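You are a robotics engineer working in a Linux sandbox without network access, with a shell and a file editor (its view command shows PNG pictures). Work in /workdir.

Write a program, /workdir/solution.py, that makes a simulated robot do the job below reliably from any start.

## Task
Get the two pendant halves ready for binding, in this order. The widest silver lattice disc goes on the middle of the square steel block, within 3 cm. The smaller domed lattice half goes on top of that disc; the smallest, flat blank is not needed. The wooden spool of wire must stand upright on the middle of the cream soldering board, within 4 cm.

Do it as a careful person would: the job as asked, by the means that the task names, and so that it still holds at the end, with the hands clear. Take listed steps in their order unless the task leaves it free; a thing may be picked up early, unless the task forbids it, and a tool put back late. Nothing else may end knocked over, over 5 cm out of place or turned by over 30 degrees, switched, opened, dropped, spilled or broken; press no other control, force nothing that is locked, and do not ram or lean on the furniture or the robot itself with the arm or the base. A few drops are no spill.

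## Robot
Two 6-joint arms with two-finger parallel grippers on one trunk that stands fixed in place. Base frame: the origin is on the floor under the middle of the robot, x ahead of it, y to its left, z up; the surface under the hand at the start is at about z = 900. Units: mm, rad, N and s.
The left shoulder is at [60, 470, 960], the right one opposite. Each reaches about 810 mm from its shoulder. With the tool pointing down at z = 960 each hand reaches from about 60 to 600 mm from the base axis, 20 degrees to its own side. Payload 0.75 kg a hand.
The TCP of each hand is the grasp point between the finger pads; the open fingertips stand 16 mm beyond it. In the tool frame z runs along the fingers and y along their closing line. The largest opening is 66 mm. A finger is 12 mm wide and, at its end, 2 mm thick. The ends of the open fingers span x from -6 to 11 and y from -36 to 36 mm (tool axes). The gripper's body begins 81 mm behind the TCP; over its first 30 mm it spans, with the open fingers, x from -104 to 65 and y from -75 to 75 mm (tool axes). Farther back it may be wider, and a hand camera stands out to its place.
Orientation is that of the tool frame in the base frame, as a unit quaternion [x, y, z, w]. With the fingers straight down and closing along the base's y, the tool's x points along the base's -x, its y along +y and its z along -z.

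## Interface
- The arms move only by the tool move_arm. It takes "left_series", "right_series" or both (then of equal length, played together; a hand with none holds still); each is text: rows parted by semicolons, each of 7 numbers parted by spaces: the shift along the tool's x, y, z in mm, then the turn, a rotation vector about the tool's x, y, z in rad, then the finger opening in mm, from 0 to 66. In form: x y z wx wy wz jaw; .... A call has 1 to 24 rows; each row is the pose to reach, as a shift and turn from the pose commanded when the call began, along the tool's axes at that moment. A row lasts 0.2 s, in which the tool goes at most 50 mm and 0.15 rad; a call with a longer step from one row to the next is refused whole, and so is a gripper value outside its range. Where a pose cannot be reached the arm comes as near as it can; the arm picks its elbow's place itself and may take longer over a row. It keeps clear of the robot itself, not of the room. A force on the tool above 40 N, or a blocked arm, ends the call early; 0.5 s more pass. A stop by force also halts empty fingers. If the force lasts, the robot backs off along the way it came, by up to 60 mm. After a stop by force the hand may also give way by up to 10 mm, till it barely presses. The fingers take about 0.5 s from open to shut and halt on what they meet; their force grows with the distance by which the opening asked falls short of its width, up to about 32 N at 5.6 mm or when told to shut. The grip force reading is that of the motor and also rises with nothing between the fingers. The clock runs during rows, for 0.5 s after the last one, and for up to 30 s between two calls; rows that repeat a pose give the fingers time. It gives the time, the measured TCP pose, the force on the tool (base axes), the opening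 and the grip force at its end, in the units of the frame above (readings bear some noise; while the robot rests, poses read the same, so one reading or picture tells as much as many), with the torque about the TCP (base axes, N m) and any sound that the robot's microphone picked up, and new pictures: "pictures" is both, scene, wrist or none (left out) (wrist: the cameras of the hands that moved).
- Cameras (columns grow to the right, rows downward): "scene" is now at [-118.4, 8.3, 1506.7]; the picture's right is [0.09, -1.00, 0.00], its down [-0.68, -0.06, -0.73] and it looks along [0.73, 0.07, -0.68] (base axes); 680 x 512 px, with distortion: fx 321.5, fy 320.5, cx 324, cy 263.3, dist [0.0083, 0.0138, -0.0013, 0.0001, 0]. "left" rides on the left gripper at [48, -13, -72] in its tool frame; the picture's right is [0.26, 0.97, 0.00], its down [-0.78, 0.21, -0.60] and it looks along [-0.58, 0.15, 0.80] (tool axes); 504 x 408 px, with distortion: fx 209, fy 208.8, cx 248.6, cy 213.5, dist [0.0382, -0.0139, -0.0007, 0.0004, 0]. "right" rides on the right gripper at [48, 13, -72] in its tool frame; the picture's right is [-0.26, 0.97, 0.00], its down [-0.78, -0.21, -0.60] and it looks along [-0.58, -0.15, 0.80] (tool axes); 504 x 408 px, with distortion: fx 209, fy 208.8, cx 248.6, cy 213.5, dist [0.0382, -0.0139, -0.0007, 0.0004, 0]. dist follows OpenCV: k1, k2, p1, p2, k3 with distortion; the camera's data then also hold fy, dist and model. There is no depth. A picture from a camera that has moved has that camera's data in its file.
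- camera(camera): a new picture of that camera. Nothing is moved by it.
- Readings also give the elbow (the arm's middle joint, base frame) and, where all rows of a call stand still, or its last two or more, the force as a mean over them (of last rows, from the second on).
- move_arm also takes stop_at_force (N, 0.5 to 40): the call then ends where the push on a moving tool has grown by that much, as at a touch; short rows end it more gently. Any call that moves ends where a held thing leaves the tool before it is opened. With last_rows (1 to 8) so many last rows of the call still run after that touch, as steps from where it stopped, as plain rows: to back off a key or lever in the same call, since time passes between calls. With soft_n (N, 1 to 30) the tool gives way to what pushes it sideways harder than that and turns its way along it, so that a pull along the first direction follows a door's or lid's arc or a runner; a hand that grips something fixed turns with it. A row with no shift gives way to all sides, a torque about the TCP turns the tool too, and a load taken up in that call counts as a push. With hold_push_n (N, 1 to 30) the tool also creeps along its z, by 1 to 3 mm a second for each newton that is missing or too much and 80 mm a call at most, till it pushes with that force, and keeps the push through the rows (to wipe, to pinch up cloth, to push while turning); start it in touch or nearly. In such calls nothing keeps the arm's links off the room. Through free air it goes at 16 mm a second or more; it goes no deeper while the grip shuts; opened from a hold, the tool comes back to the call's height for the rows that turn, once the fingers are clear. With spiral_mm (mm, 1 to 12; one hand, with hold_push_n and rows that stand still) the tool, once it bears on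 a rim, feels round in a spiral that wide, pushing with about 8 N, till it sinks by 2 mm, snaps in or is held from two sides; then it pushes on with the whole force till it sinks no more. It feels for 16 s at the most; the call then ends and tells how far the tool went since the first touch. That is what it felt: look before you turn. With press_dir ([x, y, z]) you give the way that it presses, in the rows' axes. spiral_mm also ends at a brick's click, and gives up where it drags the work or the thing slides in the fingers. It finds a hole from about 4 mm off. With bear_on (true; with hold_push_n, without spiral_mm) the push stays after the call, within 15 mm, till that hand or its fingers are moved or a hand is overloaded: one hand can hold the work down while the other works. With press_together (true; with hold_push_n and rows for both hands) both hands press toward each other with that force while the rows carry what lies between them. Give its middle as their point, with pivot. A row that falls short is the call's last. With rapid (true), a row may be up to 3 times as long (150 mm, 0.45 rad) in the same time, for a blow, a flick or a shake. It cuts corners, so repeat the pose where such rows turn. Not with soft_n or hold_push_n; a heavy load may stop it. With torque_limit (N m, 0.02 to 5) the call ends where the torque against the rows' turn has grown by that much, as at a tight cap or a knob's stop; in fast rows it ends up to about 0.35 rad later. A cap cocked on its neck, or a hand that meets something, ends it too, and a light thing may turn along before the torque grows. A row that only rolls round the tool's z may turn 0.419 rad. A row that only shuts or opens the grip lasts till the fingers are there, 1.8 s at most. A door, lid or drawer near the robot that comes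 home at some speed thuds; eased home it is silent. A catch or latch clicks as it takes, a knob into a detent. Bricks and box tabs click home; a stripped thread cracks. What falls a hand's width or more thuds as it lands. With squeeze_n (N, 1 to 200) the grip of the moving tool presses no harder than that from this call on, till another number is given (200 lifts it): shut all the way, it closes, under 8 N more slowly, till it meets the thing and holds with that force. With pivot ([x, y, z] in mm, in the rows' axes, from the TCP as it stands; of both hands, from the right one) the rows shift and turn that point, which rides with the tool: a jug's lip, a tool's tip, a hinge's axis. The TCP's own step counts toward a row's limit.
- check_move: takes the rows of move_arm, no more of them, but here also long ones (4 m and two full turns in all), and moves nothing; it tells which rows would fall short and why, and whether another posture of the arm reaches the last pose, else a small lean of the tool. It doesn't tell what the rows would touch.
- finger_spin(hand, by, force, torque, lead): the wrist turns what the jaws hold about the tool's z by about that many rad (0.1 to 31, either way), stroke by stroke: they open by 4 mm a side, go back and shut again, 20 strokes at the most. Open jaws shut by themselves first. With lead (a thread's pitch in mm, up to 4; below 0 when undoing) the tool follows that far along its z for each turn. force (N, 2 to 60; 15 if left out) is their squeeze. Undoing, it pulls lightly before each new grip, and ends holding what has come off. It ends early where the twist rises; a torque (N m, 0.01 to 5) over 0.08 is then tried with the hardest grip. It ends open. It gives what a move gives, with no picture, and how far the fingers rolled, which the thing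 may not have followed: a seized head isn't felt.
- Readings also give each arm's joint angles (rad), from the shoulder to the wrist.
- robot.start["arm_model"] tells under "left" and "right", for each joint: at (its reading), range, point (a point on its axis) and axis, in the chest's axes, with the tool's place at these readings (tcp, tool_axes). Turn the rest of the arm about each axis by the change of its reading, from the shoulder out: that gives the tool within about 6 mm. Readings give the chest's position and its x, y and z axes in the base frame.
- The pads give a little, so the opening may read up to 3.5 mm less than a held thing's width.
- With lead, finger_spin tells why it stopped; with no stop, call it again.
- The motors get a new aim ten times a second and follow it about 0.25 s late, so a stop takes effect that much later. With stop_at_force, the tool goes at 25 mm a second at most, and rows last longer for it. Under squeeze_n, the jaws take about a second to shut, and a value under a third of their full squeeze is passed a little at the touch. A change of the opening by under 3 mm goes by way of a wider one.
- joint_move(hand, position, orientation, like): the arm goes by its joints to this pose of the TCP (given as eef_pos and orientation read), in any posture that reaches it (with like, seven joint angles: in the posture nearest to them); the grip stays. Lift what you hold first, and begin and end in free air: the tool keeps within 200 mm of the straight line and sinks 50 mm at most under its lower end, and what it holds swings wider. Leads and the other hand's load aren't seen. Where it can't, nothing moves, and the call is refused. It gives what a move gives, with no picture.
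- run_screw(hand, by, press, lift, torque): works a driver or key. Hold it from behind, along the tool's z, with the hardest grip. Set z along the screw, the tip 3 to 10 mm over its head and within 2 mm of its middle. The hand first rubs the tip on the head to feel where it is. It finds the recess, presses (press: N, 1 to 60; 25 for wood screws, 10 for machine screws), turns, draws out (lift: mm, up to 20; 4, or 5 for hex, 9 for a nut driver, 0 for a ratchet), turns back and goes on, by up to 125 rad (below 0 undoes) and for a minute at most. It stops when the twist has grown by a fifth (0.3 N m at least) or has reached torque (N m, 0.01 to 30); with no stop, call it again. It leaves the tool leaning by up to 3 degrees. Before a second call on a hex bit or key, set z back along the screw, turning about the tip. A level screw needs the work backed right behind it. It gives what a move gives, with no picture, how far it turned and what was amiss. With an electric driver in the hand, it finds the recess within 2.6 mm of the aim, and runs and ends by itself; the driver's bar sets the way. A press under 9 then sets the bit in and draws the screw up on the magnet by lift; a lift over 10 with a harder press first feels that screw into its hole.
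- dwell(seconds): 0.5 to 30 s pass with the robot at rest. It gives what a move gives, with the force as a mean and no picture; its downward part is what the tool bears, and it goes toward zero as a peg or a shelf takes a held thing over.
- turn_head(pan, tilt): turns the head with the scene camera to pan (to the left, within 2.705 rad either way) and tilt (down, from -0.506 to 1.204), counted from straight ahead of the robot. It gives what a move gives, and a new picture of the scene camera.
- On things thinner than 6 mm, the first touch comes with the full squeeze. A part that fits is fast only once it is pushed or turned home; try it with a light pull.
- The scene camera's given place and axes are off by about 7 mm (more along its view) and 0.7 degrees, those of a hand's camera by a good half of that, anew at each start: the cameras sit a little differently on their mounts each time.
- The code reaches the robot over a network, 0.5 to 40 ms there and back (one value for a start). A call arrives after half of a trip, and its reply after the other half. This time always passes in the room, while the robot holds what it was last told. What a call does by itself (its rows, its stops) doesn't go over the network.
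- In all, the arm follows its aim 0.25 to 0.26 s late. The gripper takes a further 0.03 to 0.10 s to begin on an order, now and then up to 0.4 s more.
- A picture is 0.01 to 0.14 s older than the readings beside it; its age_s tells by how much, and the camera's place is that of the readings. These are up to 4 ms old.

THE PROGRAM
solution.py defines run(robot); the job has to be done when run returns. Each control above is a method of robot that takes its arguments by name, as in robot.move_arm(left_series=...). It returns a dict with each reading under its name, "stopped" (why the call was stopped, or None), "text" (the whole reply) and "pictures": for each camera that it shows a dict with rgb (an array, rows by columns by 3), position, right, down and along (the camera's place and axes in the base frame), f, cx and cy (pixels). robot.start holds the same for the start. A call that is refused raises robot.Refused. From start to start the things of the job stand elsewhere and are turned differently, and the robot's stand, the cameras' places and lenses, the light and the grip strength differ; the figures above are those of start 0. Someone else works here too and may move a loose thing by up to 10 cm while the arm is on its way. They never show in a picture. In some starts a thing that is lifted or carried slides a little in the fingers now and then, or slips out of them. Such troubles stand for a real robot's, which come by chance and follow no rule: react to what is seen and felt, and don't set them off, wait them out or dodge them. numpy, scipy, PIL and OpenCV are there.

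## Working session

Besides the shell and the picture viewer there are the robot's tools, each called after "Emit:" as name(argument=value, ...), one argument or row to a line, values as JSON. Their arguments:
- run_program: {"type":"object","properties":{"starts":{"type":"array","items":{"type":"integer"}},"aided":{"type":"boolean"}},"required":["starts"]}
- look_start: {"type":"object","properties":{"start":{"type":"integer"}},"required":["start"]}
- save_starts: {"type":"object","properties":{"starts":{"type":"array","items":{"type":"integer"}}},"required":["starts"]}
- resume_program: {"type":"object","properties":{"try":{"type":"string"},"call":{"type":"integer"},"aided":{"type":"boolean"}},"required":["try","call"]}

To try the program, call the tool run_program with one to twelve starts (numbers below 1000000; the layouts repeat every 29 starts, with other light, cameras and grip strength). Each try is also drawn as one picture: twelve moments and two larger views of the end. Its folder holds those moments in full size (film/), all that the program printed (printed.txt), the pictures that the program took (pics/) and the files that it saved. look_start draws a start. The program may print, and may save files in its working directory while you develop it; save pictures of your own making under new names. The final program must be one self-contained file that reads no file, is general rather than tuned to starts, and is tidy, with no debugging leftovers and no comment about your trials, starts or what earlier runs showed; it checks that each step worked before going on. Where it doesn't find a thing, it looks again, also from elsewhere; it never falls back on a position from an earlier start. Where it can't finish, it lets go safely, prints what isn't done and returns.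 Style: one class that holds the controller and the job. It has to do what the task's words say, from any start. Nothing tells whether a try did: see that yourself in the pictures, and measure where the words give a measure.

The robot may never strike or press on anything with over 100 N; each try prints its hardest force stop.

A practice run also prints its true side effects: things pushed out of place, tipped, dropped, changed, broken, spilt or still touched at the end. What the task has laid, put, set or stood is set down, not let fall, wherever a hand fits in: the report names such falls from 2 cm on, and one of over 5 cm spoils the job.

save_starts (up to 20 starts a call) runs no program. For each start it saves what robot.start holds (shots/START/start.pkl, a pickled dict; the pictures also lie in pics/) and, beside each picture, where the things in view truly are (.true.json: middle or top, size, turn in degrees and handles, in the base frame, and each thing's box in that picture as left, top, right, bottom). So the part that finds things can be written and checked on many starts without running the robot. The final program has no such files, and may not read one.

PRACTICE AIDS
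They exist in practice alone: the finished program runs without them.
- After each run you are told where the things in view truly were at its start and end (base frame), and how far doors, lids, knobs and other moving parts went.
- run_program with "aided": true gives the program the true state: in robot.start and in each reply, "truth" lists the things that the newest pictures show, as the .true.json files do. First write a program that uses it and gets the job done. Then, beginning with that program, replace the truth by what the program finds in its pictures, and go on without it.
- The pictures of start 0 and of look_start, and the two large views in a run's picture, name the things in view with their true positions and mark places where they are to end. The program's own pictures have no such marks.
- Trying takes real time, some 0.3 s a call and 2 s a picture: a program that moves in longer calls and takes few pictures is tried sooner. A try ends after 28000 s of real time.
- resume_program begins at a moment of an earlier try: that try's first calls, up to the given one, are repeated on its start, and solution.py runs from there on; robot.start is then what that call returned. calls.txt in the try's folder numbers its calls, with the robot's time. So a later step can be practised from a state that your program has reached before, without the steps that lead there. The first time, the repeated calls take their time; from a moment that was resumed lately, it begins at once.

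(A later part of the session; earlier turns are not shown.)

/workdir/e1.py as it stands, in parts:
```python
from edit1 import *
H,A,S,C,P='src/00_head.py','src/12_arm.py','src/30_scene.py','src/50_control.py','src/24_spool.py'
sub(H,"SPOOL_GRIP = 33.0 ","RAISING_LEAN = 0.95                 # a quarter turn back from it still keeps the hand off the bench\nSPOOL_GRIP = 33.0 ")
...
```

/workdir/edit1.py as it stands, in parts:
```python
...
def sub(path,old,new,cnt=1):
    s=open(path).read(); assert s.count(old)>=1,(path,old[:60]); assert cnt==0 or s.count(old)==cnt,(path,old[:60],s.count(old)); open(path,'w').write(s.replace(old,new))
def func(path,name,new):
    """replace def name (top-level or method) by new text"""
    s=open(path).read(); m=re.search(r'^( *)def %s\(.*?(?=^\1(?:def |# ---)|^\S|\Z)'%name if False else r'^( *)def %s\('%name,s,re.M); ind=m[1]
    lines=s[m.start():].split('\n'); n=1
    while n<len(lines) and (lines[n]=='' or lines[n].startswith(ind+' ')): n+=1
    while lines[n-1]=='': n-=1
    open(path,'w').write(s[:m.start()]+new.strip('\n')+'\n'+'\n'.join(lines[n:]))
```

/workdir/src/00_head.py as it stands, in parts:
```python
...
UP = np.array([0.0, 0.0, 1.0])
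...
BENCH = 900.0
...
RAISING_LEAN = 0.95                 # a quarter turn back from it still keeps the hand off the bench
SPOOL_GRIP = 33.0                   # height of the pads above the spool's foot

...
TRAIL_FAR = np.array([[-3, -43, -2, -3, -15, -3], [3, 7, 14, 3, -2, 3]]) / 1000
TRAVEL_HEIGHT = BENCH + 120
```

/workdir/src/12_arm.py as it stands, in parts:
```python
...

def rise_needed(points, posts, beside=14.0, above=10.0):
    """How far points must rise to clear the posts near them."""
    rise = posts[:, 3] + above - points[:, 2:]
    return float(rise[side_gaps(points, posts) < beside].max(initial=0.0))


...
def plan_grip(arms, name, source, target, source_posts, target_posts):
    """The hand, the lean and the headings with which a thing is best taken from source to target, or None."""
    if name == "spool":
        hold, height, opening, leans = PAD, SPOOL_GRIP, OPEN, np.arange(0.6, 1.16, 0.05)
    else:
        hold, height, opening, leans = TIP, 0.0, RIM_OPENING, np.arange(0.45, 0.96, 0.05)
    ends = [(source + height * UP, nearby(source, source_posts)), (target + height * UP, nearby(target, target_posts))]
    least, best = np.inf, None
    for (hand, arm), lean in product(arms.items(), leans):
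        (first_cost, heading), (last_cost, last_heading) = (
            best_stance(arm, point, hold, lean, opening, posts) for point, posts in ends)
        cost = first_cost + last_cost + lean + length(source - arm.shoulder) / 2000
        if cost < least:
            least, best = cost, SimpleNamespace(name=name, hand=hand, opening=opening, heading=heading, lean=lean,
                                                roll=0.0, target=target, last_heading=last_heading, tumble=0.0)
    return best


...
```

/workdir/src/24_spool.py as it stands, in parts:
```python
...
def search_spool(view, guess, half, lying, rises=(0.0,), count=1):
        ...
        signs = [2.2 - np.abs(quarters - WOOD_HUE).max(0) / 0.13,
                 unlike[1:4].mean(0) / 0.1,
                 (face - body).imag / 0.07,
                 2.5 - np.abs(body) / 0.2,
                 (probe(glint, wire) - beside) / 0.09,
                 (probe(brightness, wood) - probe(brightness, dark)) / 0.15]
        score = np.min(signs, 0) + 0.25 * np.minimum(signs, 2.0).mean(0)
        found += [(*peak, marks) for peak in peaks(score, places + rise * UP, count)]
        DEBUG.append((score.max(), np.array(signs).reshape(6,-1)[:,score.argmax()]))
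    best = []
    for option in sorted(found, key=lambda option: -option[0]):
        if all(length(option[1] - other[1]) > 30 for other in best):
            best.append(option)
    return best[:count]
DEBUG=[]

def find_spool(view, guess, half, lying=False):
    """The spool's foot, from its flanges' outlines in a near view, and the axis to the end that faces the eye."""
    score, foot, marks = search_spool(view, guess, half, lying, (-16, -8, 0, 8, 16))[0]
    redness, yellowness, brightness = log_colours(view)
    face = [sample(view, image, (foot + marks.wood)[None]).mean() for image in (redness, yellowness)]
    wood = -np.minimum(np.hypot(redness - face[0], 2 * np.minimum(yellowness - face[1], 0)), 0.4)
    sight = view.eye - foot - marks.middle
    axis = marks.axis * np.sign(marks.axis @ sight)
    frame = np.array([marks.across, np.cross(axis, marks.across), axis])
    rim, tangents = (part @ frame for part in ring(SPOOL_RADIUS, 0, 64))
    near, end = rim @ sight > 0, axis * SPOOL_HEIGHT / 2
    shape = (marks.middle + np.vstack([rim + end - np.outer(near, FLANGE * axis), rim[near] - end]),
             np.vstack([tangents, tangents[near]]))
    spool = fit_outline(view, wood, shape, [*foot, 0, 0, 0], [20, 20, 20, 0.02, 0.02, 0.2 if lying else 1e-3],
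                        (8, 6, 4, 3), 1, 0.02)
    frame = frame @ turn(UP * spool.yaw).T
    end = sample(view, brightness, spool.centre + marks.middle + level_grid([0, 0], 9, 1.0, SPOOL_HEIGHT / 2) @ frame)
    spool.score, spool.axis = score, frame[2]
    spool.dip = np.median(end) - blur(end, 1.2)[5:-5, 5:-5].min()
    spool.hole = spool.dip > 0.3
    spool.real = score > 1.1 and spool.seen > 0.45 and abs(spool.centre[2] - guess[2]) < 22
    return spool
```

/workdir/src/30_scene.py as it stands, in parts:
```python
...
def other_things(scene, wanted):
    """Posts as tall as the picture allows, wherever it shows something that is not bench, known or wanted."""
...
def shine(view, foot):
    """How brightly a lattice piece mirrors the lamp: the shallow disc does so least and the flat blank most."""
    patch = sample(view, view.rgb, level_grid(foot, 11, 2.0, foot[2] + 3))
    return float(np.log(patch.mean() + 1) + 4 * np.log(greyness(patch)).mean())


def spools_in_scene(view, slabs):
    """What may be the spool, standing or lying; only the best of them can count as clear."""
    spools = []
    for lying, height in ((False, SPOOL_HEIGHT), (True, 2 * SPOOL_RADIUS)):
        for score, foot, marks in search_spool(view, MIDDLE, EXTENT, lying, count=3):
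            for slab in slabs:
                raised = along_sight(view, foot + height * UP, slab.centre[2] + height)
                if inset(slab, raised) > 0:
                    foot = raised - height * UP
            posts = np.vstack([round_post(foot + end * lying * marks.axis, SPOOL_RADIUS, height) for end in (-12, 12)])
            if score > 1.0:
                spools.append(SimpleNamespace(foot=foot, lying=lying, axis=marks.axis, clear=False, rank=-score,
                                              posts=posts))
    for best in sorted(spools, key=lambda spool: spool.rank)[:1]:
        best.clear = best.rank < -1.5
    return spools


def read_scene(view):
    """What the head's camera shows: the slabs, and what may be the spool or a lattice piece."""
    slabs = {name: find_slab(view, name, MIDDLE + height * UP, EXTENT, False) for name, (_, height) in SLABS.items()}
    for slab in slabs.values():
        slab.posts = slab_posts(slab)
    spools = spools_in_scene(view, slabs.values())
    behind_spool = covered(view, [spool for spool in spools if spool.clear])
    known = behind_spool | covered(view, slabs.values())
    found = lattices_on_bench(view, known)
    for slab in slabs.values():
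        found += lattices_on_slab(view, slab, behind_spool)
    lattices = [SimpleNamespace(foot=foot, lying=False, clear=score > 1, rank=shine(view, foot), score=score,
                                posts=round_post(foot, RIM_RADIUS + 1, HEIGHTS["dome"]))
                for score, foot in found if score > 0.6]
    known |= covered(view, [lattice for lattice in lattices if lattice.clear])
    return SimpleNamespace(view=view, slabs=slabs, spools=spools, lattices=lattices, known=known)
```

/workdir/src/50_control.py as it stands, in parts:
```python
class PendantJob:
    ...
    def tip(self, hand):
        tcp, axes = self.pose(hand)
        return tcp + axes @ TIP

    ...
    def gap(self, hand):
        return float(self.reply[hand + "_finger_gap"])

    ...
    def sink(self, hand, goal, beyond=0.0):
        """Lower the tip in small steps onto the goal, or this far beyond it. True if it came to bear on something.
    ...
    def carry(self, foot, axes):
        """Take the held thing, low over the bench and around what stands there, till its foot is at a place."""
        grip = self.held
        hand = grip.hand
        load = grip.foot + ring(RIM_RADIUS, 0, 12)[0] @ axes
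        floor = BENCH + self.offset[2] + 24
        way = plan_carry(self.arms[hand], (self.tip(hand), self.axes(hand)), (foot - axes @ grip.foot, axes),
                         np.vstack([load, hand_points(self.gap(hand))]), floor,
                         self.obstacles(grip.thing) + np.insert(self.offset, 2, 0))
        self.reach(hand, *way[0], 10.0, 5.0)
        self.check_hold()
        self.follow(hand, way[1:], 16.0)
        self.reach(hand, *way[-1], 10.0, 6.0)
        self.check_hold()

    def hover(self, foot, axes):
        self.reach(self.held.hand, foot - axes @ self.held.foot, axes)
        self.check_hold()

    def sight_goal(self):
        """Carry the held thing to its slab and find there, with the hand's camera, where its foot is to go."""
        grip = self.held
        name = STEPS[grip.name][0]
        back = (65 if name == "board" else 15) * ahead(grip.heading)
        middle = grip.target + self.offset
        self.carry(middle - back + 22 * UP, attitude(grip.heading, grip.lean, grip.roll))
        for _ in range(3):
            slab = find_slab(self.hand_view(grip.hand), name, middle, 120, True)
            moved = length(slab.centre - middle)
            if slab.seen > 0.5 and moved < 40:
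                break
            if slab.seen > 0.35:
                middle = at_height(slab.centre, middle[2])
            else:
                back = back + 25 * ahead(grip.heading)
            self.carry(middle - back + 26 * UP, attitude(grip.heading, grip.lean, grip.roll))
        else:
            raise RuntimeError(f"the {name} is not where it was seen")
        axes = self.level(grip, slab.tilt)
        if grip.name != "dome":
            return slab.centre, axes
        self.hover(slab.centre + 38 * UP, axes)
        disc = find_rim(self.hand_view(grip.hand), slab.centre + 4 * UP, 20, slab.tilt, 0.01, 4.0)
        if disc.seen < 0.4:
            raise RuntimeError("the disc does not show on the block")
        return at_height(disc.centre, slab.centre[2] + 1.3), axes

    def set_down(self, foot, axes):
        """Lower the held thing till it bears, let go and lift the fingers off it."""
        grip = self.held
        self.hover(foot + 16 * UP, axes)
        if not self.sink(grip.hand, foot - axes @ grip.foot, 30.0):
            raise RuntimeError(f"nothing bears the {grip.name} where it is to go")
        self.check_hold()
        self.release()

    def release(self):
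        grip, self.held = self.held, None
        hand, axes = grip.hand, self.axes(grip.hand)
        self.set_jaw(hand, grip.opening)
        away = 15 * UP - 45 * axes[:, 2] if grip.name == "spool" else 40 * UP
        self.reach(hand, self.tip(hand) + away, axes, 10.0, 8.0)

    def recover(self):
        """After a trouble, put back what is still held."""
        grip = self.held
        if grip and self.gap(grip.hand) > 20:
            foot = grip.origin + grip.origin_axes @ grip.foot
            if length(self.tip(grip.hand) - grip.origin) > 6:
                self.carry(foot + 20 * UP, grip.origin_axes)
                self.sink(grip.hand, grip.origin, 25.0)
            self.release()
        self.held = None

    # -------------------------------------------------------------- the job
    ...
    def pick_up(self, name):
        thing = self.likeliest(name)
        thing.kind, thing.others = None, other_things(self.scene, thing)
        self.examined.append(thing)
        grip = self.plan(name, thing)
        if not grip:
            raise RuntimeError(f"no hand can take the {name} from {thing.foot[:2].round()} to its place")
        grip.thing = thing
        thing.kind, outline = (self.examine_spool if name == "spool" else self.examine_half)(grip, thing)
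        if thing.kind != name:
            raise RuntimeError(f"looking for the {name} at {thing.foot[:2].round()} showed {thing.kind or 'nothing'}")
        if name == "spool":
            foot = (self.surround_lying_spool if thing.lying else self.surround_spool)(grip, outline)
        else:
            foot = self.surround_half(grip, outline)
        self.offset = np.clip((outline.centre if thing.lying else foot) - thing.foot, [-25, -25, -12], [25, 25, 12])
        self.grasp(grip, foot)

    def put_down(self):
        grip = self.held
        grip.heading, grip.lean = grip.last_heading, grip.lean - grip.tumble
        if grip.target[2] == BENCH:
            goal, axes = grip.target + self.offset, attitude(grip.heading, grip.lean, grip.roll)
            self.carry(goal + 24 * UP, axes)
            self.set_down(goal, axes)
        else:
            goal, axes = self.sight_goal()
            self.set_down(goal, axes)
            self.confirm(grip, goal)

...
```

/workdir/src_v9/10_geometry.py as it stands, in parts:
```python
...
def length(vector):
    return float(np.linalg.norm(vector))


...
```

```bash
cd /workdir && cat > e2.py <<'E'
from edit1 import *
H,A,S,C,P='src/00_head.py','src/12_arm.py','src/30_scene.py','src/50_control.py','src/24_spool.py'
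sub(H,"SPOOL_GRIP = 33.0","SPOOL_GRIP = 40.0")
sub(H,"TRAVEL_HEIGHT = BENCH + 120\n","TRAVEL_HEIGHT = BENCH + 120\nMARGIN = 22.0                       # under a carried thing, for the arm's sag\n")
sub(A,"def rise_needed(points, posts, beside=14.0, above=10.0):","def rise_needed(points, posts):")
sub(A,"+ above - points","+ MARGIN - points"); sub(A,"< beside]","< 16]")
sub(P,"spool.dip > 0.3","spool.dip > 0.6")
sub(P,"        DEBUG.append((score.max(), np.array(signs).reshape(6,-1)[:,score.argmax()]))\n",""); sub(P,"DEBUG=[]\n","\n")
sub(S,'''"""What may be the spool, standing or lying; only the best of them can count as clear."""''','''"""What may be the spool. Hand tools look much like a lying one, so that is never clear from afar."""''')
sub(S,'''clear=False, rank=-score,
                                              posts=posts))
    for best in sorted(spools, key=lambda spool: spool.rank)[:1]:
        best.clear = best.rank < -1.5
''','''clear=score > 1.5 and not lying,
                                              rank=-score, posts=posts))
''')
sub(S,'''    lattices = [SimpleNamespace(foot=foot, lying=False, clear=score > 1, rank=shine(view, foot), score=score,
''','''    lattices = [SimpleNamespace(foot=foot, lying=False, clear=score > 1,
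                                rank=shine(view, foot) + max(length(foot[:2]) - 650, 0) / 150,
''')
sub(C,"floor = BENCH + self.offset[2] + 24","floor = BENCH + self.offset[2] + MARGIN")
sub(C,"middle - back + 22 * UP","middle - back + MARGIN * UP"); sub(C,"middle - back + 26 * UP","middle - back + MARGIN * UP")
sub(C,"self.hover(foot + 16 * UP, axes)","self.hover(foot + MARGIN * UP, axes)"); sub(C,"goal + 24 * UP","goal + MARGIN * UP")
func(C,'recover','''
    def recover(self):
        """After a trouble, put back what is still held."""
        grip = self.held
        if grip and self.gap(grip.hand) > 20:
            if length((self.tip(grip.hand) - grip.origin)[:2]) > 10:
                self.carry(grip.origin + grip.origin_axes @ grip.foot + MARGIN * UP, grip.origin_axes)
            self.sink(grip.hand, grip.origin, 25.0)
            self.release()
        self.held = None
''')
sub(C,'''        if thing.kind != name:
''','''        if thing.kind != name:
            self.gaze = next(self.gazes)
''')
sub(C,'''        if name == "spool":
            foot = (self''','''        if name == "spool":
            self.examined += [other for other in self.scene.spools if length(other.foot - thing.foot) > 60]
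            foot = (self''')
sub(C,"thing.kind, thing.others = None, other_things(self.scene, thing)","thing.others = other_things(self.scene, thing)")
sub(S,"SimpleNamespace(foot=foot, lying=False,","SimpleNamespace(kind=None, foot=foot, lying=False,")
sub(S,'''SimpleNamespace(foot=foot, lying=lying, axis=marks.axis, clear=score > 1.5 and not lying,
                                              rank=-score, posts=posts))''','''SimpleNamespace(kind=None, foot=foot, lying=lying, axis=marks.axis, posts=posts,
                                              clear=score > 1.5 and not lying, rank=-score))''')
E
python3 e2.py; bash build.sh dev2.py
```

```text
unused ['NAMES'] long []
missing attrs [] unused methods []
```

Emit:
run_program(
  starts=[10,11,13,14,15,16,18,19,20,21,22,23],
  aided=true,
)

```text
start 10: the program ran to its end; ended at 173 s after 122 calls; force stops 0; side effects: none; picture: runs/011_start10/film.png
truly, at the start (base frame, mm): part-formed pendant half middle [309.0, 283.0, 902.0], turned -152.0 degrees; steel bench block top [620.0, 168.0, 920.0], turned 80.0 degrees; finished pendant half middle [311.0, 2.0, 904.0], turned -97.0 degrees; binding wire spool middle [529.0, 27.0, 925.0], turned -143.0 degrees; soldering board top [361.0, -136.0, 914.0], turned -174.0 degrees; soldering board middle [361.0, -136.0, 907.0], turned -172.0 degrees; medium doming die middle [560.0, 370.0, 926.0], turned -90.0 degrees; steel bench block middle [620.0, 168.0, 910.0], turned 86.0 degrees; silver ring middle [543.0, -257.0, 906.0], turned -90.0 degrees; silver ring middle [535.0, -281.0, 906.0], turned -90.0 degrees; silver ring middle [567.0, -257.0, 906.0], turned -90.0 degrees; parts dish middle [555.0, -274.0, 909.0], turned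 -90.0 degrees; silver ring middle [555.0, -295.0, 906.0], turned -90.0 degrees; silver ring middle [575.0, -280.0, 906.0], turned -90.0 degrees; hand file middle [630.0, -269.0, 911.0], turned -86.0 degrees
truly, at the end (base frame, mm): part-formed pendant half middle [622.0, 168.0, 922.0], turned -155.0 degrees; steel bench block top [620.0, 168.0, 920.0], turned 80.0 degrees; finished pendant half middle [622.0, 168.0, 926.0], turned -70.0 degrees; binding wire spool middle [365.0, -148.0, 939.0], turned -165.0 degrees; soldering board top [361.0, -136.0, 914.0], turned -174.0 degrees; nail brush middle [512.0, -700.0, 917.0], turned -90.0 degrees; slim ball punch middle [560.0, 722.0, 951.0], turned -90.0 degrees; smaller ball punch middle [560.0, 670.0, 952.0], turned -90.0 degrees; smallest ball punch middle [560.0, 774.0, 950.0], turned -90.0 degrees; small ball punch middle [560.0, 618.0, 953.0], turned -90.0 degrees; punch rack middle [560.0, 670.0, 920.0], turned -90.0 degrees; gas knob middle [560.0, -504.0, 1056.0], turned to 0.0 degrees (shut 0.0, open 90.0); medium ball punch middle [560.0, 566.0, 955.0], turned -90.0 degrees; spark button middle [551.0, -478.0, 1025.0], slid to -0.0 (shut 0.0, open 5.0); butane torch middle [566.0, -520.0, 972.0], turned -70.0 degrees
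truly, parts that move: gas knob turns from 0 (shut) to 90 (open) degrees: 0 at the start, 0 to 0 on the way, 0 at the end; spark button slides from 0 (shut) to 5 (open) mm: -0 at the start, -0 to -0 on the way, -0 at the end; chain-nose pliers handle turns from 0 (shut) to 28 (open) degrees: 0 at the start, 0 to 0 on the way, 0 at the end
The disc is 5 mm from the middle of the block.
The dome is 2 mm from the middle of the block.
The spool is 14 mm from the middle of the board.
The job is done.

start 11: the program ran to its end; ended at 213 s after 142 calls; force stops 0; side effects: none; picture: runs/011_start11/film.png
truly, at the start (base frame, mm): part-formed pendant half middle [334.0, 307.0, 902.0], turned 35.0 degrees; steel bench block top [524.0, 147.0, 920.0], turned 142.0 degrees; finished pendant half middle [267.0, 103.0, 904.0], turned -45.0 degrees; binding wire spool middle [659.0, 144.0, 925.0], turned 0.0 degrees; soldering board top [316.0, -109.0, 914.0], turned -133.0 degrees; soldering board middle [316.0, -109.0, 907.0], turned -131.0 degrees; medium doming die middle [560.0, 320.0, 926.0], turned -90.0 degrees; steel bench block middle [524.0, 147.0, 910.0], turned 148.0 degrees; silver ring middle [543.0, -217.0, 906.0], turned -90.0 degrees; silver ring middle [535.0, -241.0, 906.0], turned -90.0 degrees; silver ring middle [567.0, -217.0, 906.0], turned -90.0 degrees; parts dish middle [555.0, -234.0, 909.0], turned -90.0 degrees; silver ring middle [555.0, -255.0, 906.0], turned -90.0 degrees; silver ring middle [575.0, -241.0, 906.0], turned -90.0 degrees; hand file middle [630.0, -229.0, 911.0], turned -86.0 degrees; small ball punch middle [560.0, 568.0, 953.0], turned -90.0 degrees
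truly, at the end (base frame, mm): part-formed pendant half middle [526.0, 145.0, 922.0], turned 39.0 degrees; steel bench block top [524.0, 147.0, 920.0], turned 142.0 degrees; finished pendant half middle [527.0, 143.0, 926.0], turned -21.0 degrees; binding wire spool middle [320.0, -110.0, 939.0], turned -54.0 degrees; soldering board top [316.0, -109.0, 914.0], turned -133.0 degrees; nail brush middle [512.0, -750.0, 917.0], turned -90.0 degrees; smallest ball punch middle [560.0, 724.0, 950.0], turned -90.0 degrees; slim ball punch middle [560.0, 672.0, 951.0], turned -90.0 degrees; smaller ball punch middle [560.0, 620.0, 952.0], turned -90.0 degrees; small ball punch middle [560.0, 568.0, 953.0], turned -90.0 degrees; punch rack middle [560.0, 620.0, 920.0], turned -90.0 degrees; gas knob middle [560.0, -464.0, 1056.0], turned to 0.0 degrees (shut 0.0, open 90.0); medium ball punch middle [560.0, 516.0, 955.0], turned -90.0 degrees; spark button middle [551.0, -439.0, 1025.0], slid to -0.0 (shut 0.0, open 5.0)
truly, parts that move: gas knob turns from 0 (shut) to 90 (open) degrees: 0 at the start, 0 to 0 on the way, 0 at the end; spark button slides from 0 (shut) to 5 (open) mm: -0 at the start, -0 to -0 on the way, -0 at the end; chain-nose pliers handle turns from 0 (shut) to 28 (open) degrees: 0 at the start, 0 to 0 on the way, 0 at the end
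Trouble: the disc is no longer under the hand.
Trouble: stopped in row 12 (left hand): the held thing left the tool; the commanded pose is now the measured one.
The disc is 3 mm from the middle of the block.
The dome is 9 mm from the middle of the block.
The spool is 4 mm from the middle of the board.
The job is done.

start 13: the program ran to its end; ended at 157 s after 108 calls; force stops 0; side effects: none; picture: runs/011_start13/film.png
truly, at the start (base frame, mm): part-formed pendant half middle [250.0, 157.0, 902.0], turned -26.0 degrees; steel bench block top [498.0, 144.0, 920.0], turned 156.0 degrees; finished pendant half middle [326.0, 108.0, 904.0], turned -44.0 degrees; binding wire spool middle [564.0, -65.0, 925.0], turned -145.0 degrees; soldering board top [342.0, -76.0, 914.0], turned 78.0 degrees; soldering board middle [342.0, -76.0, 907.0], turned 80.0 degrees; steel bench block middle [498.0, 144.0, 910.0], turned 162.0 degrees; silver ring middle [481.0, -263.0, 906.0], turned -90.0 degrees; silver ring middle [473.0, -287.0, 906.0], turned -90.0 degrees; silver ring middle [505.0, -263.0, 906.0], turned -90.0 degrees; parts dish middle [493.0, -280.0, 909.0], turned -90.0 degrees; silver ring middle [493.0, -301.0, 906.0], turned -90.0 degrees; silver ring middle [513.0, -287.0, 906.0], turned -90.0 degrees; hand file middle [568.0, -275.0, 911.0], turned -86.0 degrees; medium doming die middle [560.0, 320.0, 926.0], turned -90.0 degrees; pendant blank middle [503.0, -390.0, 901.0], turned -90.0 degrees
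truly, at the end (base frame, mm): part-formed pendant half middle [502.0, 143.0, 922.0], turned -46.0 degrees; steel bench block top [498.0, 144.0, 920.0], turned 156.0 degrees; finished pendant half middle [503.0, 144.0, 926.0], turned -24.0 degrees; binding wire spool middle [341.0, -76.0, 939.0], turned -130.0 degrees; soldering board top [342.0, -76.0, 914.0], turned 78.0 degrees; gas knob middle [498.0, -510.0, 1056.0], turned to 0.0 degrees (shut 0.0, open 90.0); nail brush middle [512.0, -750.0, 917.0], turned -90.0 degrees; spark button middle [489.0, -484.0, 1025.0], slid to -0.0 (shut 0.0, open 5.0); smallest ball punch middle [560.0, 724.0, 950.0], turned -90.0 degrees; butane torch middle [504.0, -526.0, 972.0], turned -70.0 degrees; slim ball punch middle [560.0, 672.0, 951.0], turned -90.0 degrees; smaller ball punch middle [560.0, 620.0, 952.0], turned -90.0 degrees; small ball punch middle [560.0, 568.0, 953.0], turned -90.0 degrees; punch rack middle [560.0, 620.0, 920.0], turned -90.0 degrees; medium ball punch middle [560.0, 516.0, 955.0], turned -90.0 degrees
truly, parts that move: spark button slides from 0 (shut) to 5 (open) mm: -0 at the start, -0 to -0 on the way, -0 at the end; gas knob turns from 0 (shut) to 90 (open) degrees: 0 at the start, 0 to 0 on the way, 0 at the end; chain-nose pliers handle turns from 0 (shut) to 28 (open) degrees: 0 at the start, 0 to 0 on the way, 0 at the end
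The disc is 3 mm from the middle of the block.
The dome is 1 mm from the middle of the block.
The spool is 1 mm from the middle of the board.
The job is done.

start 14: the program ran to its end; ended at 171 s after 125 calls; force stops 0; side effects: none; picture: runs/011_start14/film.png
truly, at the start (base frame, mm): part-formed pendant half middle [377.0, 261.0, 902.0], turned 94.0 degrees; steel bench block top [564.0, 154.0, 920.0], turned 52.0 degrees; finished pendant half middle [329.0, 98.0, 904.0], turned 117.0 degrees; binding wire spool middle [653.0, 47.0, 925.0], turned -167.0 degrees; soldering board top [364.0, -38.0, 914.0], turned -6.0 degrees; soldering board middle [364.0, -38.0, 907.0], turned -4.0 degrees; silver ring middle [543.0, -198.0, 906.0], turned -90.0 degrees; silver ring middle [535.0, -222.0, 906.0], turned -90.0 degrees; parts dish middle [555.0, -215.0, 909.0], turned -90.0 degrees; silver ring middle [567.0, -198.0, 906.0], turned -90.0 degrees; steel bench block middle [564.0, 154.0, 910.0], turned 58.0 degrees; silver ring middle [555.0, -236.0, 906.0], turned -90.0 degrees; silver ring middle [575.0, -222.0, 906.0], turned -90.0 degrees; hand file middle [630.0, -210.0, 911.0], turned -86.0 degrees; medium doming die middle [560.0, 420.0, 926.0], turned -90.0 degrees
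truly, at the end (base frame, mm): part-formed pendant half middle [567.0, 157.0, 922.0], turned 95.0 degrees; steel bench block top [564.0, 154.0, 920.0], turned 52.0 degrees; finished pendant half middle [568.0, 159.0, 926.0], turned 137.0 degrees; binding wire spool middle [358.0, -48.0, 939.0], turned 158.0 degrees; soldering board top [364.0, -38.0, 914.0], turned -6.0 degrees; nail brush middle [512.0, -650.0, 917.0], turned -90.0 degrees; smaller ball punch middle [560.0, 720.0, 952.0], turned -90.0 degrees; small ball punch middle [560.0, 668.0, 953.0], turned -90.0 degrees; slim ball punch middle [560.0, 772.0, 951.0], turned -90.0 degrees; medium ball punch middle [560.0, 616.0, 955.0], turned -90.0 degrees; smallest ball punch middle [560.0, 824.0, 950.0], turned -90.0 degrees; punch rack middle [560.0, 720.0, 920.0], turned -90.0 degrees
truly, parts that move: gas knob turns from 0 (shut) to 90 (open) degrees: 0 at the start, 0 to 0 on the way, 0 at the end; spark button slides from 0 (shut) to 5 (open) mm: -0 at the start, -0 to -0 on the way, -0 at the end; chain-nose pliers handle turns from 0 (shut) to 28 (open) degrees: 0 at the start, 0 to 0 on the way, 0 at the end
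The disc is 4 mm from the middle of the block.
The dome is 5 mm from the middle of the block.
The spool is 13 mm from the middle of the board.
The job is done.

start 15: the program ran to its end; ended at 773 s after 517 calls; force stops 0; side effects: none; picture: runs/011_start15/film.png
truly, at the start (base frame, mm): part-formed pendant half middle [439.0, 279.0, 902.0], turned -126.0 degrees; steel bench block top [545.0, 157.0, 920.0], turned -47.0 degrees; finished pendant half middle [406.0, 69.0, 904.0], turned 99.0 degrees; binding wire spool middle [548.0, 25.0, 925.0], turned 34.0 degrees; soldering board top [345.0, -55.0, 914.0], turned -173.0 degrees; soldering board middle [345.0, -55.0, 907.0], turned -171.0 degrees; steel bench block middle [545.0, 157.0, 910.0], turned -41.0 degrees; silver ring middle [550.0, -263.0, 906.0], turned -90.0 degrees; silver ring middle [542.0, -287.0, 906.0], turned -90.0 degrees; medium doming die middle [610.0, 320.0, 926.0], turned -90.0 degrees; parts dish middle [562.0, -280.0, 909.0], turned -90.0 degrees; silver ring middle [574.0, -263.0, 906.0], turned -90.0 degrees; silver ring middle [582.0, -286.0, 906.0], turned -90.0 degrees; hand file middle [637.0, -275.0, 911.0], turned -86.0 degrees
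truly, at the end (base frame, mm): part-formed pendant half middle [549.0, 156.0, 922.0], turned -135.0 degrees; steel bench block top [545.0, 157.0, 920.0], turned -47.0 degrees; finished pendant half middle [551.0, 155.0, 926.0], turned 114.0 degrees; binding wire spool middle [345.0, -57.0, 939.0], turned 15.0 degrees; soldering board top [345.0, -55.0, 914.0], turned -173.0 degrees; nail brush middle [562.0, -750.0, 917.0], turned -90.0 degrees; gas knob middle [567.0, -510.0, 1056.0], turned to 0.0 degrees (shut 0.0, open 90.0); smallest ball punch middle [610.0, 724.0, 950.0], turned -90.0 degrees; slim ball punch middle [610.0, 672.0, 951.0], turned -90.0 degrees; spark button middle [558.0, -484.0, 1025.0], slid to -0.0 (shut 0.0, open 5.0); smaller ball punch middle [610.0, 620.0, 952.0], turned -90.0 degrees; butane torch middle [573.0, -526.0, 972.0], turned -70.0 degrees; small ball punch middle [610.0, 568.0, 953.0], turned -90.0 degrees
truly, parts that move: gas knob turns from 0 (shut) to 90 (open) degrees: 0 at the start, 0 to 0 on the way, 0 at the end; spark button slides from 0 (shut) to 5 (open) mm: -0 at the start, -0 to -0 on the way, -0 at the end; chain-nose pliers handle turns from 0 (shut) to 28 (open) degrees: 0 at the start, 0 to 0 on the way, 0 at the end
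The disc is 3 mm from the middle of the block.
The dome is 10 mm from the middle of the block.
Trouble: the board is not where it was seen.
Trouble: the board is not where it was seen.
Trouble: the board is not where it was seen.
Trouble: the board is not where it was seen.
Trouble: the board is not where it was seen.
Trouble: the board is not where it was seen.
Trouble: the board is not where it was seen.
Trouble: the board is not where it was seen.
Trouble: the board is not where it was seen.
Trouble: the board is not where it was seen.
Trouble: the board is not where it was seen.
The spool is 2 mm from the middle of the board.
The job is done.

start 16: the program ran to its end; ended at 182 s after 121 calls; force stops 0; side effects: none; picture: runs/011_start16/film.png
truly, at the start (base frame, mm): part-formed pendant half middle [326.0, 295.0, 902.0], turned 72.0 degrees; steel bench block top [561.0, 208.0, 920.0], turned -96.0 degrees; finished pendant half middle [376.0, 28.0, 904.0], turned 162.0 degrees; binding wire spool middle [682.0, 85.0, 925.0], turned -36.0 degrees; soldering board top [385.0, -93.0, 914.0], turned -8.0 degrees; soldering board middle [385.0, -93.0, 907.0], turned -6.0 degrees; medium doming die middle [560.0, 320.0, 926.0], turned -90.0 degrees; steel bench block middle [561.0, 208.0, 910.0], turned -90.0 degrees; silver ring middle [543.0, -173.0, 906.0], turned -90.0 degrees; silver ring middle [535.0, -197.0, 906.0], turned -90.0 degrees; parts dish middle [555.0, -190.0, 909.0], turned -90.0 degrees; silver ring middle [567.0, -173.0, 906.0], turned -90.0 degrees; silver ring middle [555.0, -211.0, 906.0], turned -90.0 degrees; medium ball punch middle [560.0, 516.0, 955.0], turned -90.0 degrees; silver ring middle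 [575.0, -196.0, 906.0], turned -90.0 degrees; hand file middle [630.0, -185.0, 911.0], turned -86.0 degrees
truly, at the end (base frame, mm): part-formed pendant half middle [562.0, 207.0, 922.0], turned 80.0 degrees; steel bench block top [561.0, 208.0, 920.0], turned -96.0 degrees; finished pendant half middle [562.0, 206.0, 926.0], turned -173.0 degrees; binding wire spool middle [386.0, -99.0, 939.0], turned -64.0 degrees; soldering board top [385.0, -93.0, 914.0], turned -8.0 degrees; nail brush middle [512.0, -750.0, 917.0], turned -90.0 degrees; smallest ball punch middle [560.0, 724.0, 950.0], turned -90.0 degrees; slim ball punch middle [560.0, 672.0, 951.0], turned -90.0 degrees; smaller ball punch middle [560.0, 620.0, 952.0], turned -90.0 degrees; small ball punch middle [560.0, 568.0, 953.0], turned -90.0 degrees; punch rack middle [560.0, 620.0, 920.0], turned -90.0 degrees; medium ball punch middle [560.0, 516.0, 955.0], turned -90.0 degrees
truly, parts that move: chain-nose pliers handle turns from 0 (shut) to 28 (open) degrees: 0 at the start, 0 to 0 on the way, 0 at the end; spark button slides from 0 (shut) to 5 (open) mm: -0 at the start, -0 to -0 on the way, -0 at the end
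Trouble: the disc is no longer under the hand.
The disc is 1 mm from the middle of the block.
The dome is 9 mm from the middle of the block.
The spool is 8 mm from the middle of the board.
The job is done.

start 18: the program ran to its end; ended at 150 s after 103 calls; force stops 0; side effects: none; picture: runs/011_start18/film.png
truly, at the start (base frame, mm): part-formed pendant half middle [411.0, 43.0, 902.0], turned -28.0 degrees; steel bench block top [574.0, 145.0, 920.0], turned 145.0 degrees; finished pendant half middle [343.0, 33.0, 904.0], turned 70.0 degrees; binding wire spool middle [537.0, -53.0, 925.0], turned 113.0 degrees; soldering board top [369.0, -197.0, 914.0], turned -148.0 degrees; soldering board middle [369.0, -197.0, 907.0], turned -146.0 degrees; steel bench block middle [574.0, 145.0, 910.0], turned 151.0 degrees; medium doming die middle [560.0, 270.0, 926.0], turned -90.0 degrees; parts dish middle [555.0, -360.0, 909.0], turned -90.0 degrees
truly, at the end (base frame, mm): part-formed pendant half middle [576.0, 144.0, 922.0], turned -22.0 degrees; steel bench block top [574.0, 145.0, 920.0], turned 145.0 degrees; finished pendant half middle [575.0, 141.0, 926.0], turned 94.0 degrees; binding wire spool middle [370.0, -196.0, 939.0], turned 116.0 degrees; soldering board top [369.0, -197.0, 914.0], turned -148.0 degrees; nail brush middle [512.0, -800.0, 917.0], turned -90.0 degrees; gas knob middle [560.0, -590.0, 1056.0], turned to 0.0 degrees (shut 0.0, open 90.0); spark button middle [551.0, -565.0, 1025.0], slid to -0.0 (shut 0.0, open 5.0); smallest ball punch middle [560.0, 674.0, 950.0], turned -90.0 degrees; slim ball punch middle [560.0, 622.0, 951.0], turned -90.0 degrees; butane torch middle [566.0,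 -606.0, 972.0], turned -70.0 degrees; smaller ball punch middle [560.0, 570.0, 952.0], turned -90.0 degrees; punch rack middle [560.0, 570.0, 920.0], turned -90.0 degrees; small ball punch middle [560.0, 518.0, 953.0], turned -90.0 degrees
truly, parts that move: gas knob turns from 0 (shut) to 90 (open) degrees: 0 at the start, 0 to 0 on the way, 0 at the end; spark button slides from 0 (shut) to 5 (open) mm: -0 at the start, -0 to -0 on the way, -0 at the end; chain-nose pliers handle turns from 0 (shut) to 28 (open) degrees: 0 at the start, 0 to 0 on the way, 0 at the end
The disc is 3 mm from the middle of the block.
The dome is 7 mm from the middle of the block.
The spool is 3 mm from the middle of the board.
The job is done.

start 19: the program ran to its end; ended at 174 s after 114 calls; force stops 0; side effects: none; picture: runs/011_start19/film.png
truly, at the start (base frame, mm): part-formed pendant half middle [247.0, 268.0, 902.0], turned -86.0 degrees; steel bench block top [494.0, 85.0, 920.0], turned -135.0 degrees; finished pendant half middle [264.0, 21.0, 904.0], turned 146.0 degrees; binding wire spool middle [562.0, -27.0, 925.0], turned -177.0 degrees; soldering board top [333.0, -158.0, 914.0], turned -103.0 degrees; soldering board middle [333.0, -158.0, 907.0], turned -101.0 degrees; steel bench block middle [494.0, 85.0, 910.0], turned -129.0 degrees; silver ring middle [448.0, -313.0, 906.0], turned -90.0 degrees; silver ring middle [440.0, -337.0, 906.0], turned -90.0 degrees; silver ring middle [472.0, -313.0, 906.0], turned -90.0 degrees; medium doming die middle [560.0, 270.0, 926.0], turned -90.0 degrees; parts dish middle [460.0, -330.0, 909.0], turned -90.0 degrees; hand file middle [535.0, -325.0, 911.0], turned -86.0 degrees
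truly, at the end (base frame, mm): part-formed pendant half middle [496.0, 80.0, 922.0], turned -74.0 degrees; steel bench block top [494.0, 85.0, 920.0], turned -135.0 degrees; finished pendant half middle [497.0, 78.0, 926.0], turned 160.0 degrees; binding wire spool middle [331.0, -156.0, 939.0], turned -172.0 degrees; soldering board top [333.0, -158.0, 914.0], turned -103.0 degrees; gas knob middle [465.0, -560.0, 1056.0], turned to 0.0 degrees (shut 0.0, open 90.0); spark button middle [456.0, -534.0, 1025.0], slid to -0.0 (shut 0.0, open 5.0); butane torch middle [471.0, -576.0, 972.0], turned -70.0 degrees; smallest ball punch middle [560.0, 674.0, 950.0], turned -90.0 degrees; slim ball punch middle [560.0, 622.0, 951.0], turned -90.0 degrees; smaller ball punch middle [560.0, 570.0, 952.0], turned -90.0 degrees; punch rack middle [560.0, 570.0, 920.0], turned -90.0 degrees; small ball punch middle [560.0, 518.0, 953.0], turned -90.0 degrees; burnt ring middle [565.0, -580.0, 902.0], turned -60.0 degrees; pendant blank middle [470.0, -440.0, 901.0], turned -90.0 degrees
truly, parts that move: gas knob turns from 0 (shut) to 90 (open) degrees: 0 at the start, 0 to 0 on the way, 0 at the end; spark button slides from 0 (shut) to 5 (open) mm: -0 at the start, -0 to -0 on the way, -0 at the end; chain-nose pliers handle turns from 0 (shut) to 28 (open) degrees: 0 at the start, 0 to 0 on the way, 0 at the end
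The disc is 5 mm from the middle of the block.
Trouble: looking for the dome at [270.  20.] showed nothing.
The dome is 10 mm from the middle of the block.
The spool is 3 mm from the middle of the board.
The job is done.

start 20: the program ran to its end; ended at 215 s after 150 calls; force stops 0; side effects: none; picture: runs/011_start20/film.png
truly, at the start (base frame, mm): part-formed pendant half middle [416.0, 237.0, 902.0], turned 22.0 degrees; steel bench block top [535.0, 240.0, 920.0], turned 90.0 degrees; finished pendant half middle [403.0, 308.0, 904.0], turned 49.0 degrees; binding wire spool middle [637.0, 205.0, 925.0], turned 12.0 degrees; soldering board top [441.0, 12.0, 914.0], turned -156.0 degrees; gas knob middle [560.0, -409.0, 1056.0], turned to 0.0 degrees (shut 0.0, open 90.0); spark button middle [551.0, -383.0, 1025.0], slid to -0.0 (shut 0.0, open 5.0); butane torch middle [566.0, -425.0, 972.0], turned -70.0 degrees; steel bench block middle [535.0, 240.0, 910.0], turned 96.0 degrees; medium doming die middle [560.0, 370.0, 926.0], turned -90.0 degrees; nail brush middle [512.0, -700.0, 917.0], turned -90.0 degrees; soldering board middle [441.0, 12.0, 907.0], turned -154.0 degrees; pendant blank middle [565.0, -289.0, 901.0], turned -90.0 degrees; medium ball punch middle [560.0, 566.0, 955.0], turned -90.0 degrees; burnt ring middle [660.0, -429.0, 902.0], turned -60.0 degrees; silver ring middle [535.0, -186.0, 906.0], turned -90.0 degrees
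truly, at the end (base frame, mm): part-formed pendant half middle [539.0, 235.0, 922.0], turned 26.0 degrees; steel bench block top [535.0, 240.0, 920.0], turned 90.0 degrees; finished pendant half middle [540.0, 229.0, 927.0], turned 48.0 degrees; binding wire spool middle [441.0, 16.0, 939.0], turned -7.0 degrees; soldering board top [441.0, 12.0, 914.0], turned -156.0 degrees; nail brush middle [512.0, -700.0, 917.0], turned -90.0 degrees; slim ball punch middle [560.0, 722.0, 951.0], turned -90.0 degrees; smaller ball punch middle [560.0, 670.0, 952.0], turned -90.0 degrees; smallest ball punch middle [560.0, 774.0, 950.0], turned -90.0 degrees; small ball punch middle [560.0, 618.0, 953.0], turned -90.0 degrees; punch rack middle [560.0, 670.0, 920.0], turned -90.0 degrees; medium ball punch middle [560.0, 566.0, 955.0], turned -90.0 degrees
truly, parts that move: gas knob turns from 0 (shut) to 90 (open) degrees: 0 at the start, 0 to 0 on the way, 0 at the end; spark button slides from 0 (shut) to 5 (open) mm: -0 at the start, -0 to -0 on the way, -0 at the end; chain-nose pliers handle turns from 0 (shut) to 28 (open) degrees: 0 at the start, 0 to 0 on the way, 0 at the end
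The disc is 4 mm from the middle of the block.
The dome is 11 mm from the middle of the block.
Trouble: the board is not where it was seen.
The spool is 6 mm from the middle of the board.
The job is done.

start 21: the program ran to its end; ended at 187 s after 134 calls; force stops 0; side effects: none; picture: runs/011_start21/film.png
truly, at the start (base frame, mm): part-formed pendant half middle [266.0, 319.0, 902.0], turned -103.0 degrees; steel bench block top [567.0, 184.0, 920.0], turned -175.0 degrees; finished pendant half middle [280.0, 185.0, 904.0], turned 132.0 degrees; binding wire spool middle [495.0, 13.0, 925.0], turned 117.0 degrees; soldering board top [313.0, -8.0, 914.0], turned 41.0 degrees; medium doming die middle [560.0, 320.0, 926.0], turned -90.0 degrees; gas knob middle [560.0, -453.0, 1056.0], turned to 0.0 degrees (shut 0.0, open 90.0); spark button middle [551.0, -427.0, 1025.0], slid to -0.0 (shut 0.0, open 5.0); medium ball punch middle [560.0, 516.0, 955.0], turned -90.0 degrees; butane torch middle [566.0, -469.0, 972.0], turned -70.0 degrees; steel bench block middle [567.0, 184.0, 910.0], turned -169.0 degrees; smaller ball punch middle [560.0, 620.0, 952.0], turned -90.0 degrees; pendant blank middle [565.0, -333.0, 901.0], turned -90.0 degrees; punch rack middle [560.0, 620.0, 920.0], turned -90.0 degrees; soldering board middle [313.0, -8.0, 907.0], turned 43.0 degrees; slim ball punch middle [560.0, 672.0, 951.0], turned -90.0 degrees
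truly, at the end (base frame, mm): part-formed pendant half middle [571.0, 182.0, 922.0], turned -86.0 degrees; steel bench block top [567.0, 184.0, 920.0], turned -175.0 degrees; finished pendant half middle [570.0, 182.0, 926.0], turned 154.0 degrees; binding wire spool middle [315.0, -10.0, 939.0], turned 102.0 degrees; soldering board top [313.0, -8.0, 914.0], turned 41.0 degrees; nail brush middle [512.0, -750.0, 917.0], turned -90.0 degrees; smallest ball punch middle [560.0, 724.0, 950.0], turned -90.0 degrees; slim ball punch middle [560.0, 672.0, 951.0], turned -90.0 degrees; smaller ball punch middle [560.0, 620.0, 952.0], turned -90.0 degrees; small ball punch middle [560.0, 568.0, 953.0], turned -90.0 degrees; punch rack middle [560.0, 620.0, 920.0], turned -90.0 degrees; medium ball punch middle [560.0, 516.0, 955.0], turned -90.0 degrees; gas knob middle [560.0, -453.0, 1056.0], turned to 0.0 degrees (shut 0.0, open 90.0)
truly, parts that move: gas knob turns from 0 (shut) to 90 (open) degrees: 0 at the start, 0 to 0 on the way, 0 at the end; spark button slides from 0 (shut) to 5 (open) mm: -0 at the start, -0 to -0 on the way, -0 at the end; chain-nose pliers handle turns from 0 (shut) to 28 (open) degrees: 0 at the start, 0 to 0 on the way, 0 at the end
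Trouble: the disc is no longer under the hand.
The disc is 6 mm from the middle of the block.
The dome is 3 mm from the middle of the block.
The spool is 3 mm from the middle of the board.
The job is done.

start 22: the program ran to its end; ended at 207 s after 149 calls; force stops 0; side effects: none; picture: runs/011_start22/film.png
truly, at the start (base frame, mm): part-formed pendant half middle [451.0, 202.0, 902.0], turned 8.0 degrees; steel bench block top [606.0, 137.0, 920.0], turned -9.0 degrees; finished pendant half middle [310.0, 96.0, 904.0], turned 4.0 degrees; binding wire spool middle [594.0, -2.0, 925.0], turned 33.0 degrees; soldering board top [380.0, -243.0, 914.0], turned 46.0 degrees; soldering board middle [380.0, -243.0, 907.0], turned 48.0 degrees; smallest ball punch middle [610.0, 724.0, 950.0], turned -90.0 degrees; slim ball punch middle [610.0, 672.0, 951.0], turned -90.0 degrees; smaller ball punch middle [610.0, 620.0, 952.0], turned -90.0 degrees; punch rack middle [610.0, 620.0, 920.0], turned -90.0 degrees; small ball punch middle [610.0, 568.0, 953.0], turned -90.0 degrees; medium ball punch middle [610.0, 516.0, 955.0], turned -90.0 degrees; silver ring middle [593.0, -299.0, 906.0], turned -90.0 degrees; silver ring middle [585.0, -323.0, 906.0], turned -90.0 degrees; parts dish middle [605.0, -316.0, 909.0], turned -90.0 degrees; silver ring middle [617.0, -299.0, 906.0], turned -90.0 degrees
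truly, at the end (base frame, mm): part-formed pendant half middle [605.0, 137.0, 922.0], turned 25.0 degrees; steel bench block top [606.0, 137.0, 920.0], turned -9.0 degrees; finished pendant half middle [605.0, 135.0, 926.0], turned 24.0 degrees; binding wire spool middle [379.0, -241.0, 939.0], turned 11.0 degrees; soldering board top [380.0, -243.0, 914.0], turned 46.0 degrees; smallest ball punch middle [610.0, 724.0, 950.0], turned -90.0 degrees; slim ball punch middle [610.0, 672.0, 951.0], turned -90.0 degrees; smaller ball punch middle [610.0, 620.0, 952.0], turned -90.0 degrees; spark button middle [601.0, -521.0, 1025.0], slid to -0.0 (shut 0.0, open 5.0)
truly, parts that move: gas knob turns from 0 (shut) to 90 (open) degrees: 0 at the start, 0 to 0 on the way, 0 at the end; spark button slides from 0 (shut) to 5 (open) mm: -0 at the start, -0 to -0 on the way, -0 at the end; chain-nose pliers handle turns from 0 (shut) to 28 (open) degrees: 0 at the start, 0 to 0 on the way, 0 at the end
Trouble: looking for the disc at [458. 208.] showed nothing.
The disc is 2 mm from the middle of the block.
The dome is 4 mm from the middle of the block.
The spool is 2 mm from the middle of the board.
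The job is done.

start 23: the program ran to its end; ended at 181 s after 118 calls; force stops 0; side effects: none; picture: runs/011_start23/film.png
truly, at the start (base frame, mm): part-formed pendant half middle [335.0, 153.0, 902.0], turned -178.0 degrees; steel bench block top [563.0, 192.0, 920.0], turned -14.0 degrees; finished pendant half middle [379.0, 62.0, 904.0], turned -80.0 degrees; binding wire spool middle [628.0, -28.0, 925.0], turned 42.0 degrees; soldering board top [352.0, -102.0, 914.0], turned -16.0 degrees; soldering board middle [352.0, -102.0, 907.0], turned -14.0 degrees; steel bench block middle [563.0, 192.0, 910.0], turned -8.0 degrees; medium doming die middle [560.0, 320.0, 926.0], turned -90.0 degrees; silver ring middle [578.0, -263.0, 906.0], turned -90.0 degrees; silver ring middle [570.0, -287.0, 906.0], turned -90.0 degrees; silver ring middle [602.0, -263.0, 906.0], turned -90.0 degrees; parts dish middle [590.0, -280.0, 909.0], turned -90.0 degrees; medium ball punch middle [560.0, 516.0, 955.0], turned -90.0 degrees; silver ring middle [590.0, -301.0, 906.0], turned -90.0 degrees; silver ring middle [610.0, -286.0, 906.0], turned -90.0 degrees
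truly, at the end (base frame, mm): part-formed pendant half middle [568.0, 190.0, 922.0], turned -170.0 degrees; steel bench block top [563.0, 192.0, 920.0], turned -14.0 degrees; finished pendant half middle [570.0, 191.0, 926.0], turned -56.0 degrees; binding wire spool middle [355.0, -104.0, 939.0], turned 46.0 degrees; soldering board top [352.0, -102.0, 914.0], turned -16.0 degrees; nail brush middle [512.0, -750.0, 917.0], turned -90.0 degrees; smallest ball punch middle [560.0, 724.0, 950.0], turned -90.0 degrees; slim ball punch middle [560.0, 672.0, 951.0], turned -90.0 degrees; smaller ball punch middle [560.0, 620.0, 952.0], turned -90.0 degrees; small ball punch middle [560.0, 568.0, 953.0], turned -90.0 degrees; punch rack middle [560.0, 620.0, 920.0], turned -90.0 degrees; medium ball punch middle [560.0, 516.0, 955.0], turned -90.0 degrees
truly, parts that move: gas knob turns from 0 (shut) to 90 (open) degrees: 0 at the start, 0 to 0 on the way, 0 at the end; chain-nose pliers handle turns from 0 (shut) to 28 (open) degrees: 0 at the start, 0 to 0 on the way, 0 at the end
Trouble: the disc is no longer under the hand.
The disc is 5 mm from the middle of the block.
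The dome is 2 mm from the middle of the block.
The spool is 5 mm from the middle of the board.
The job is done.
```

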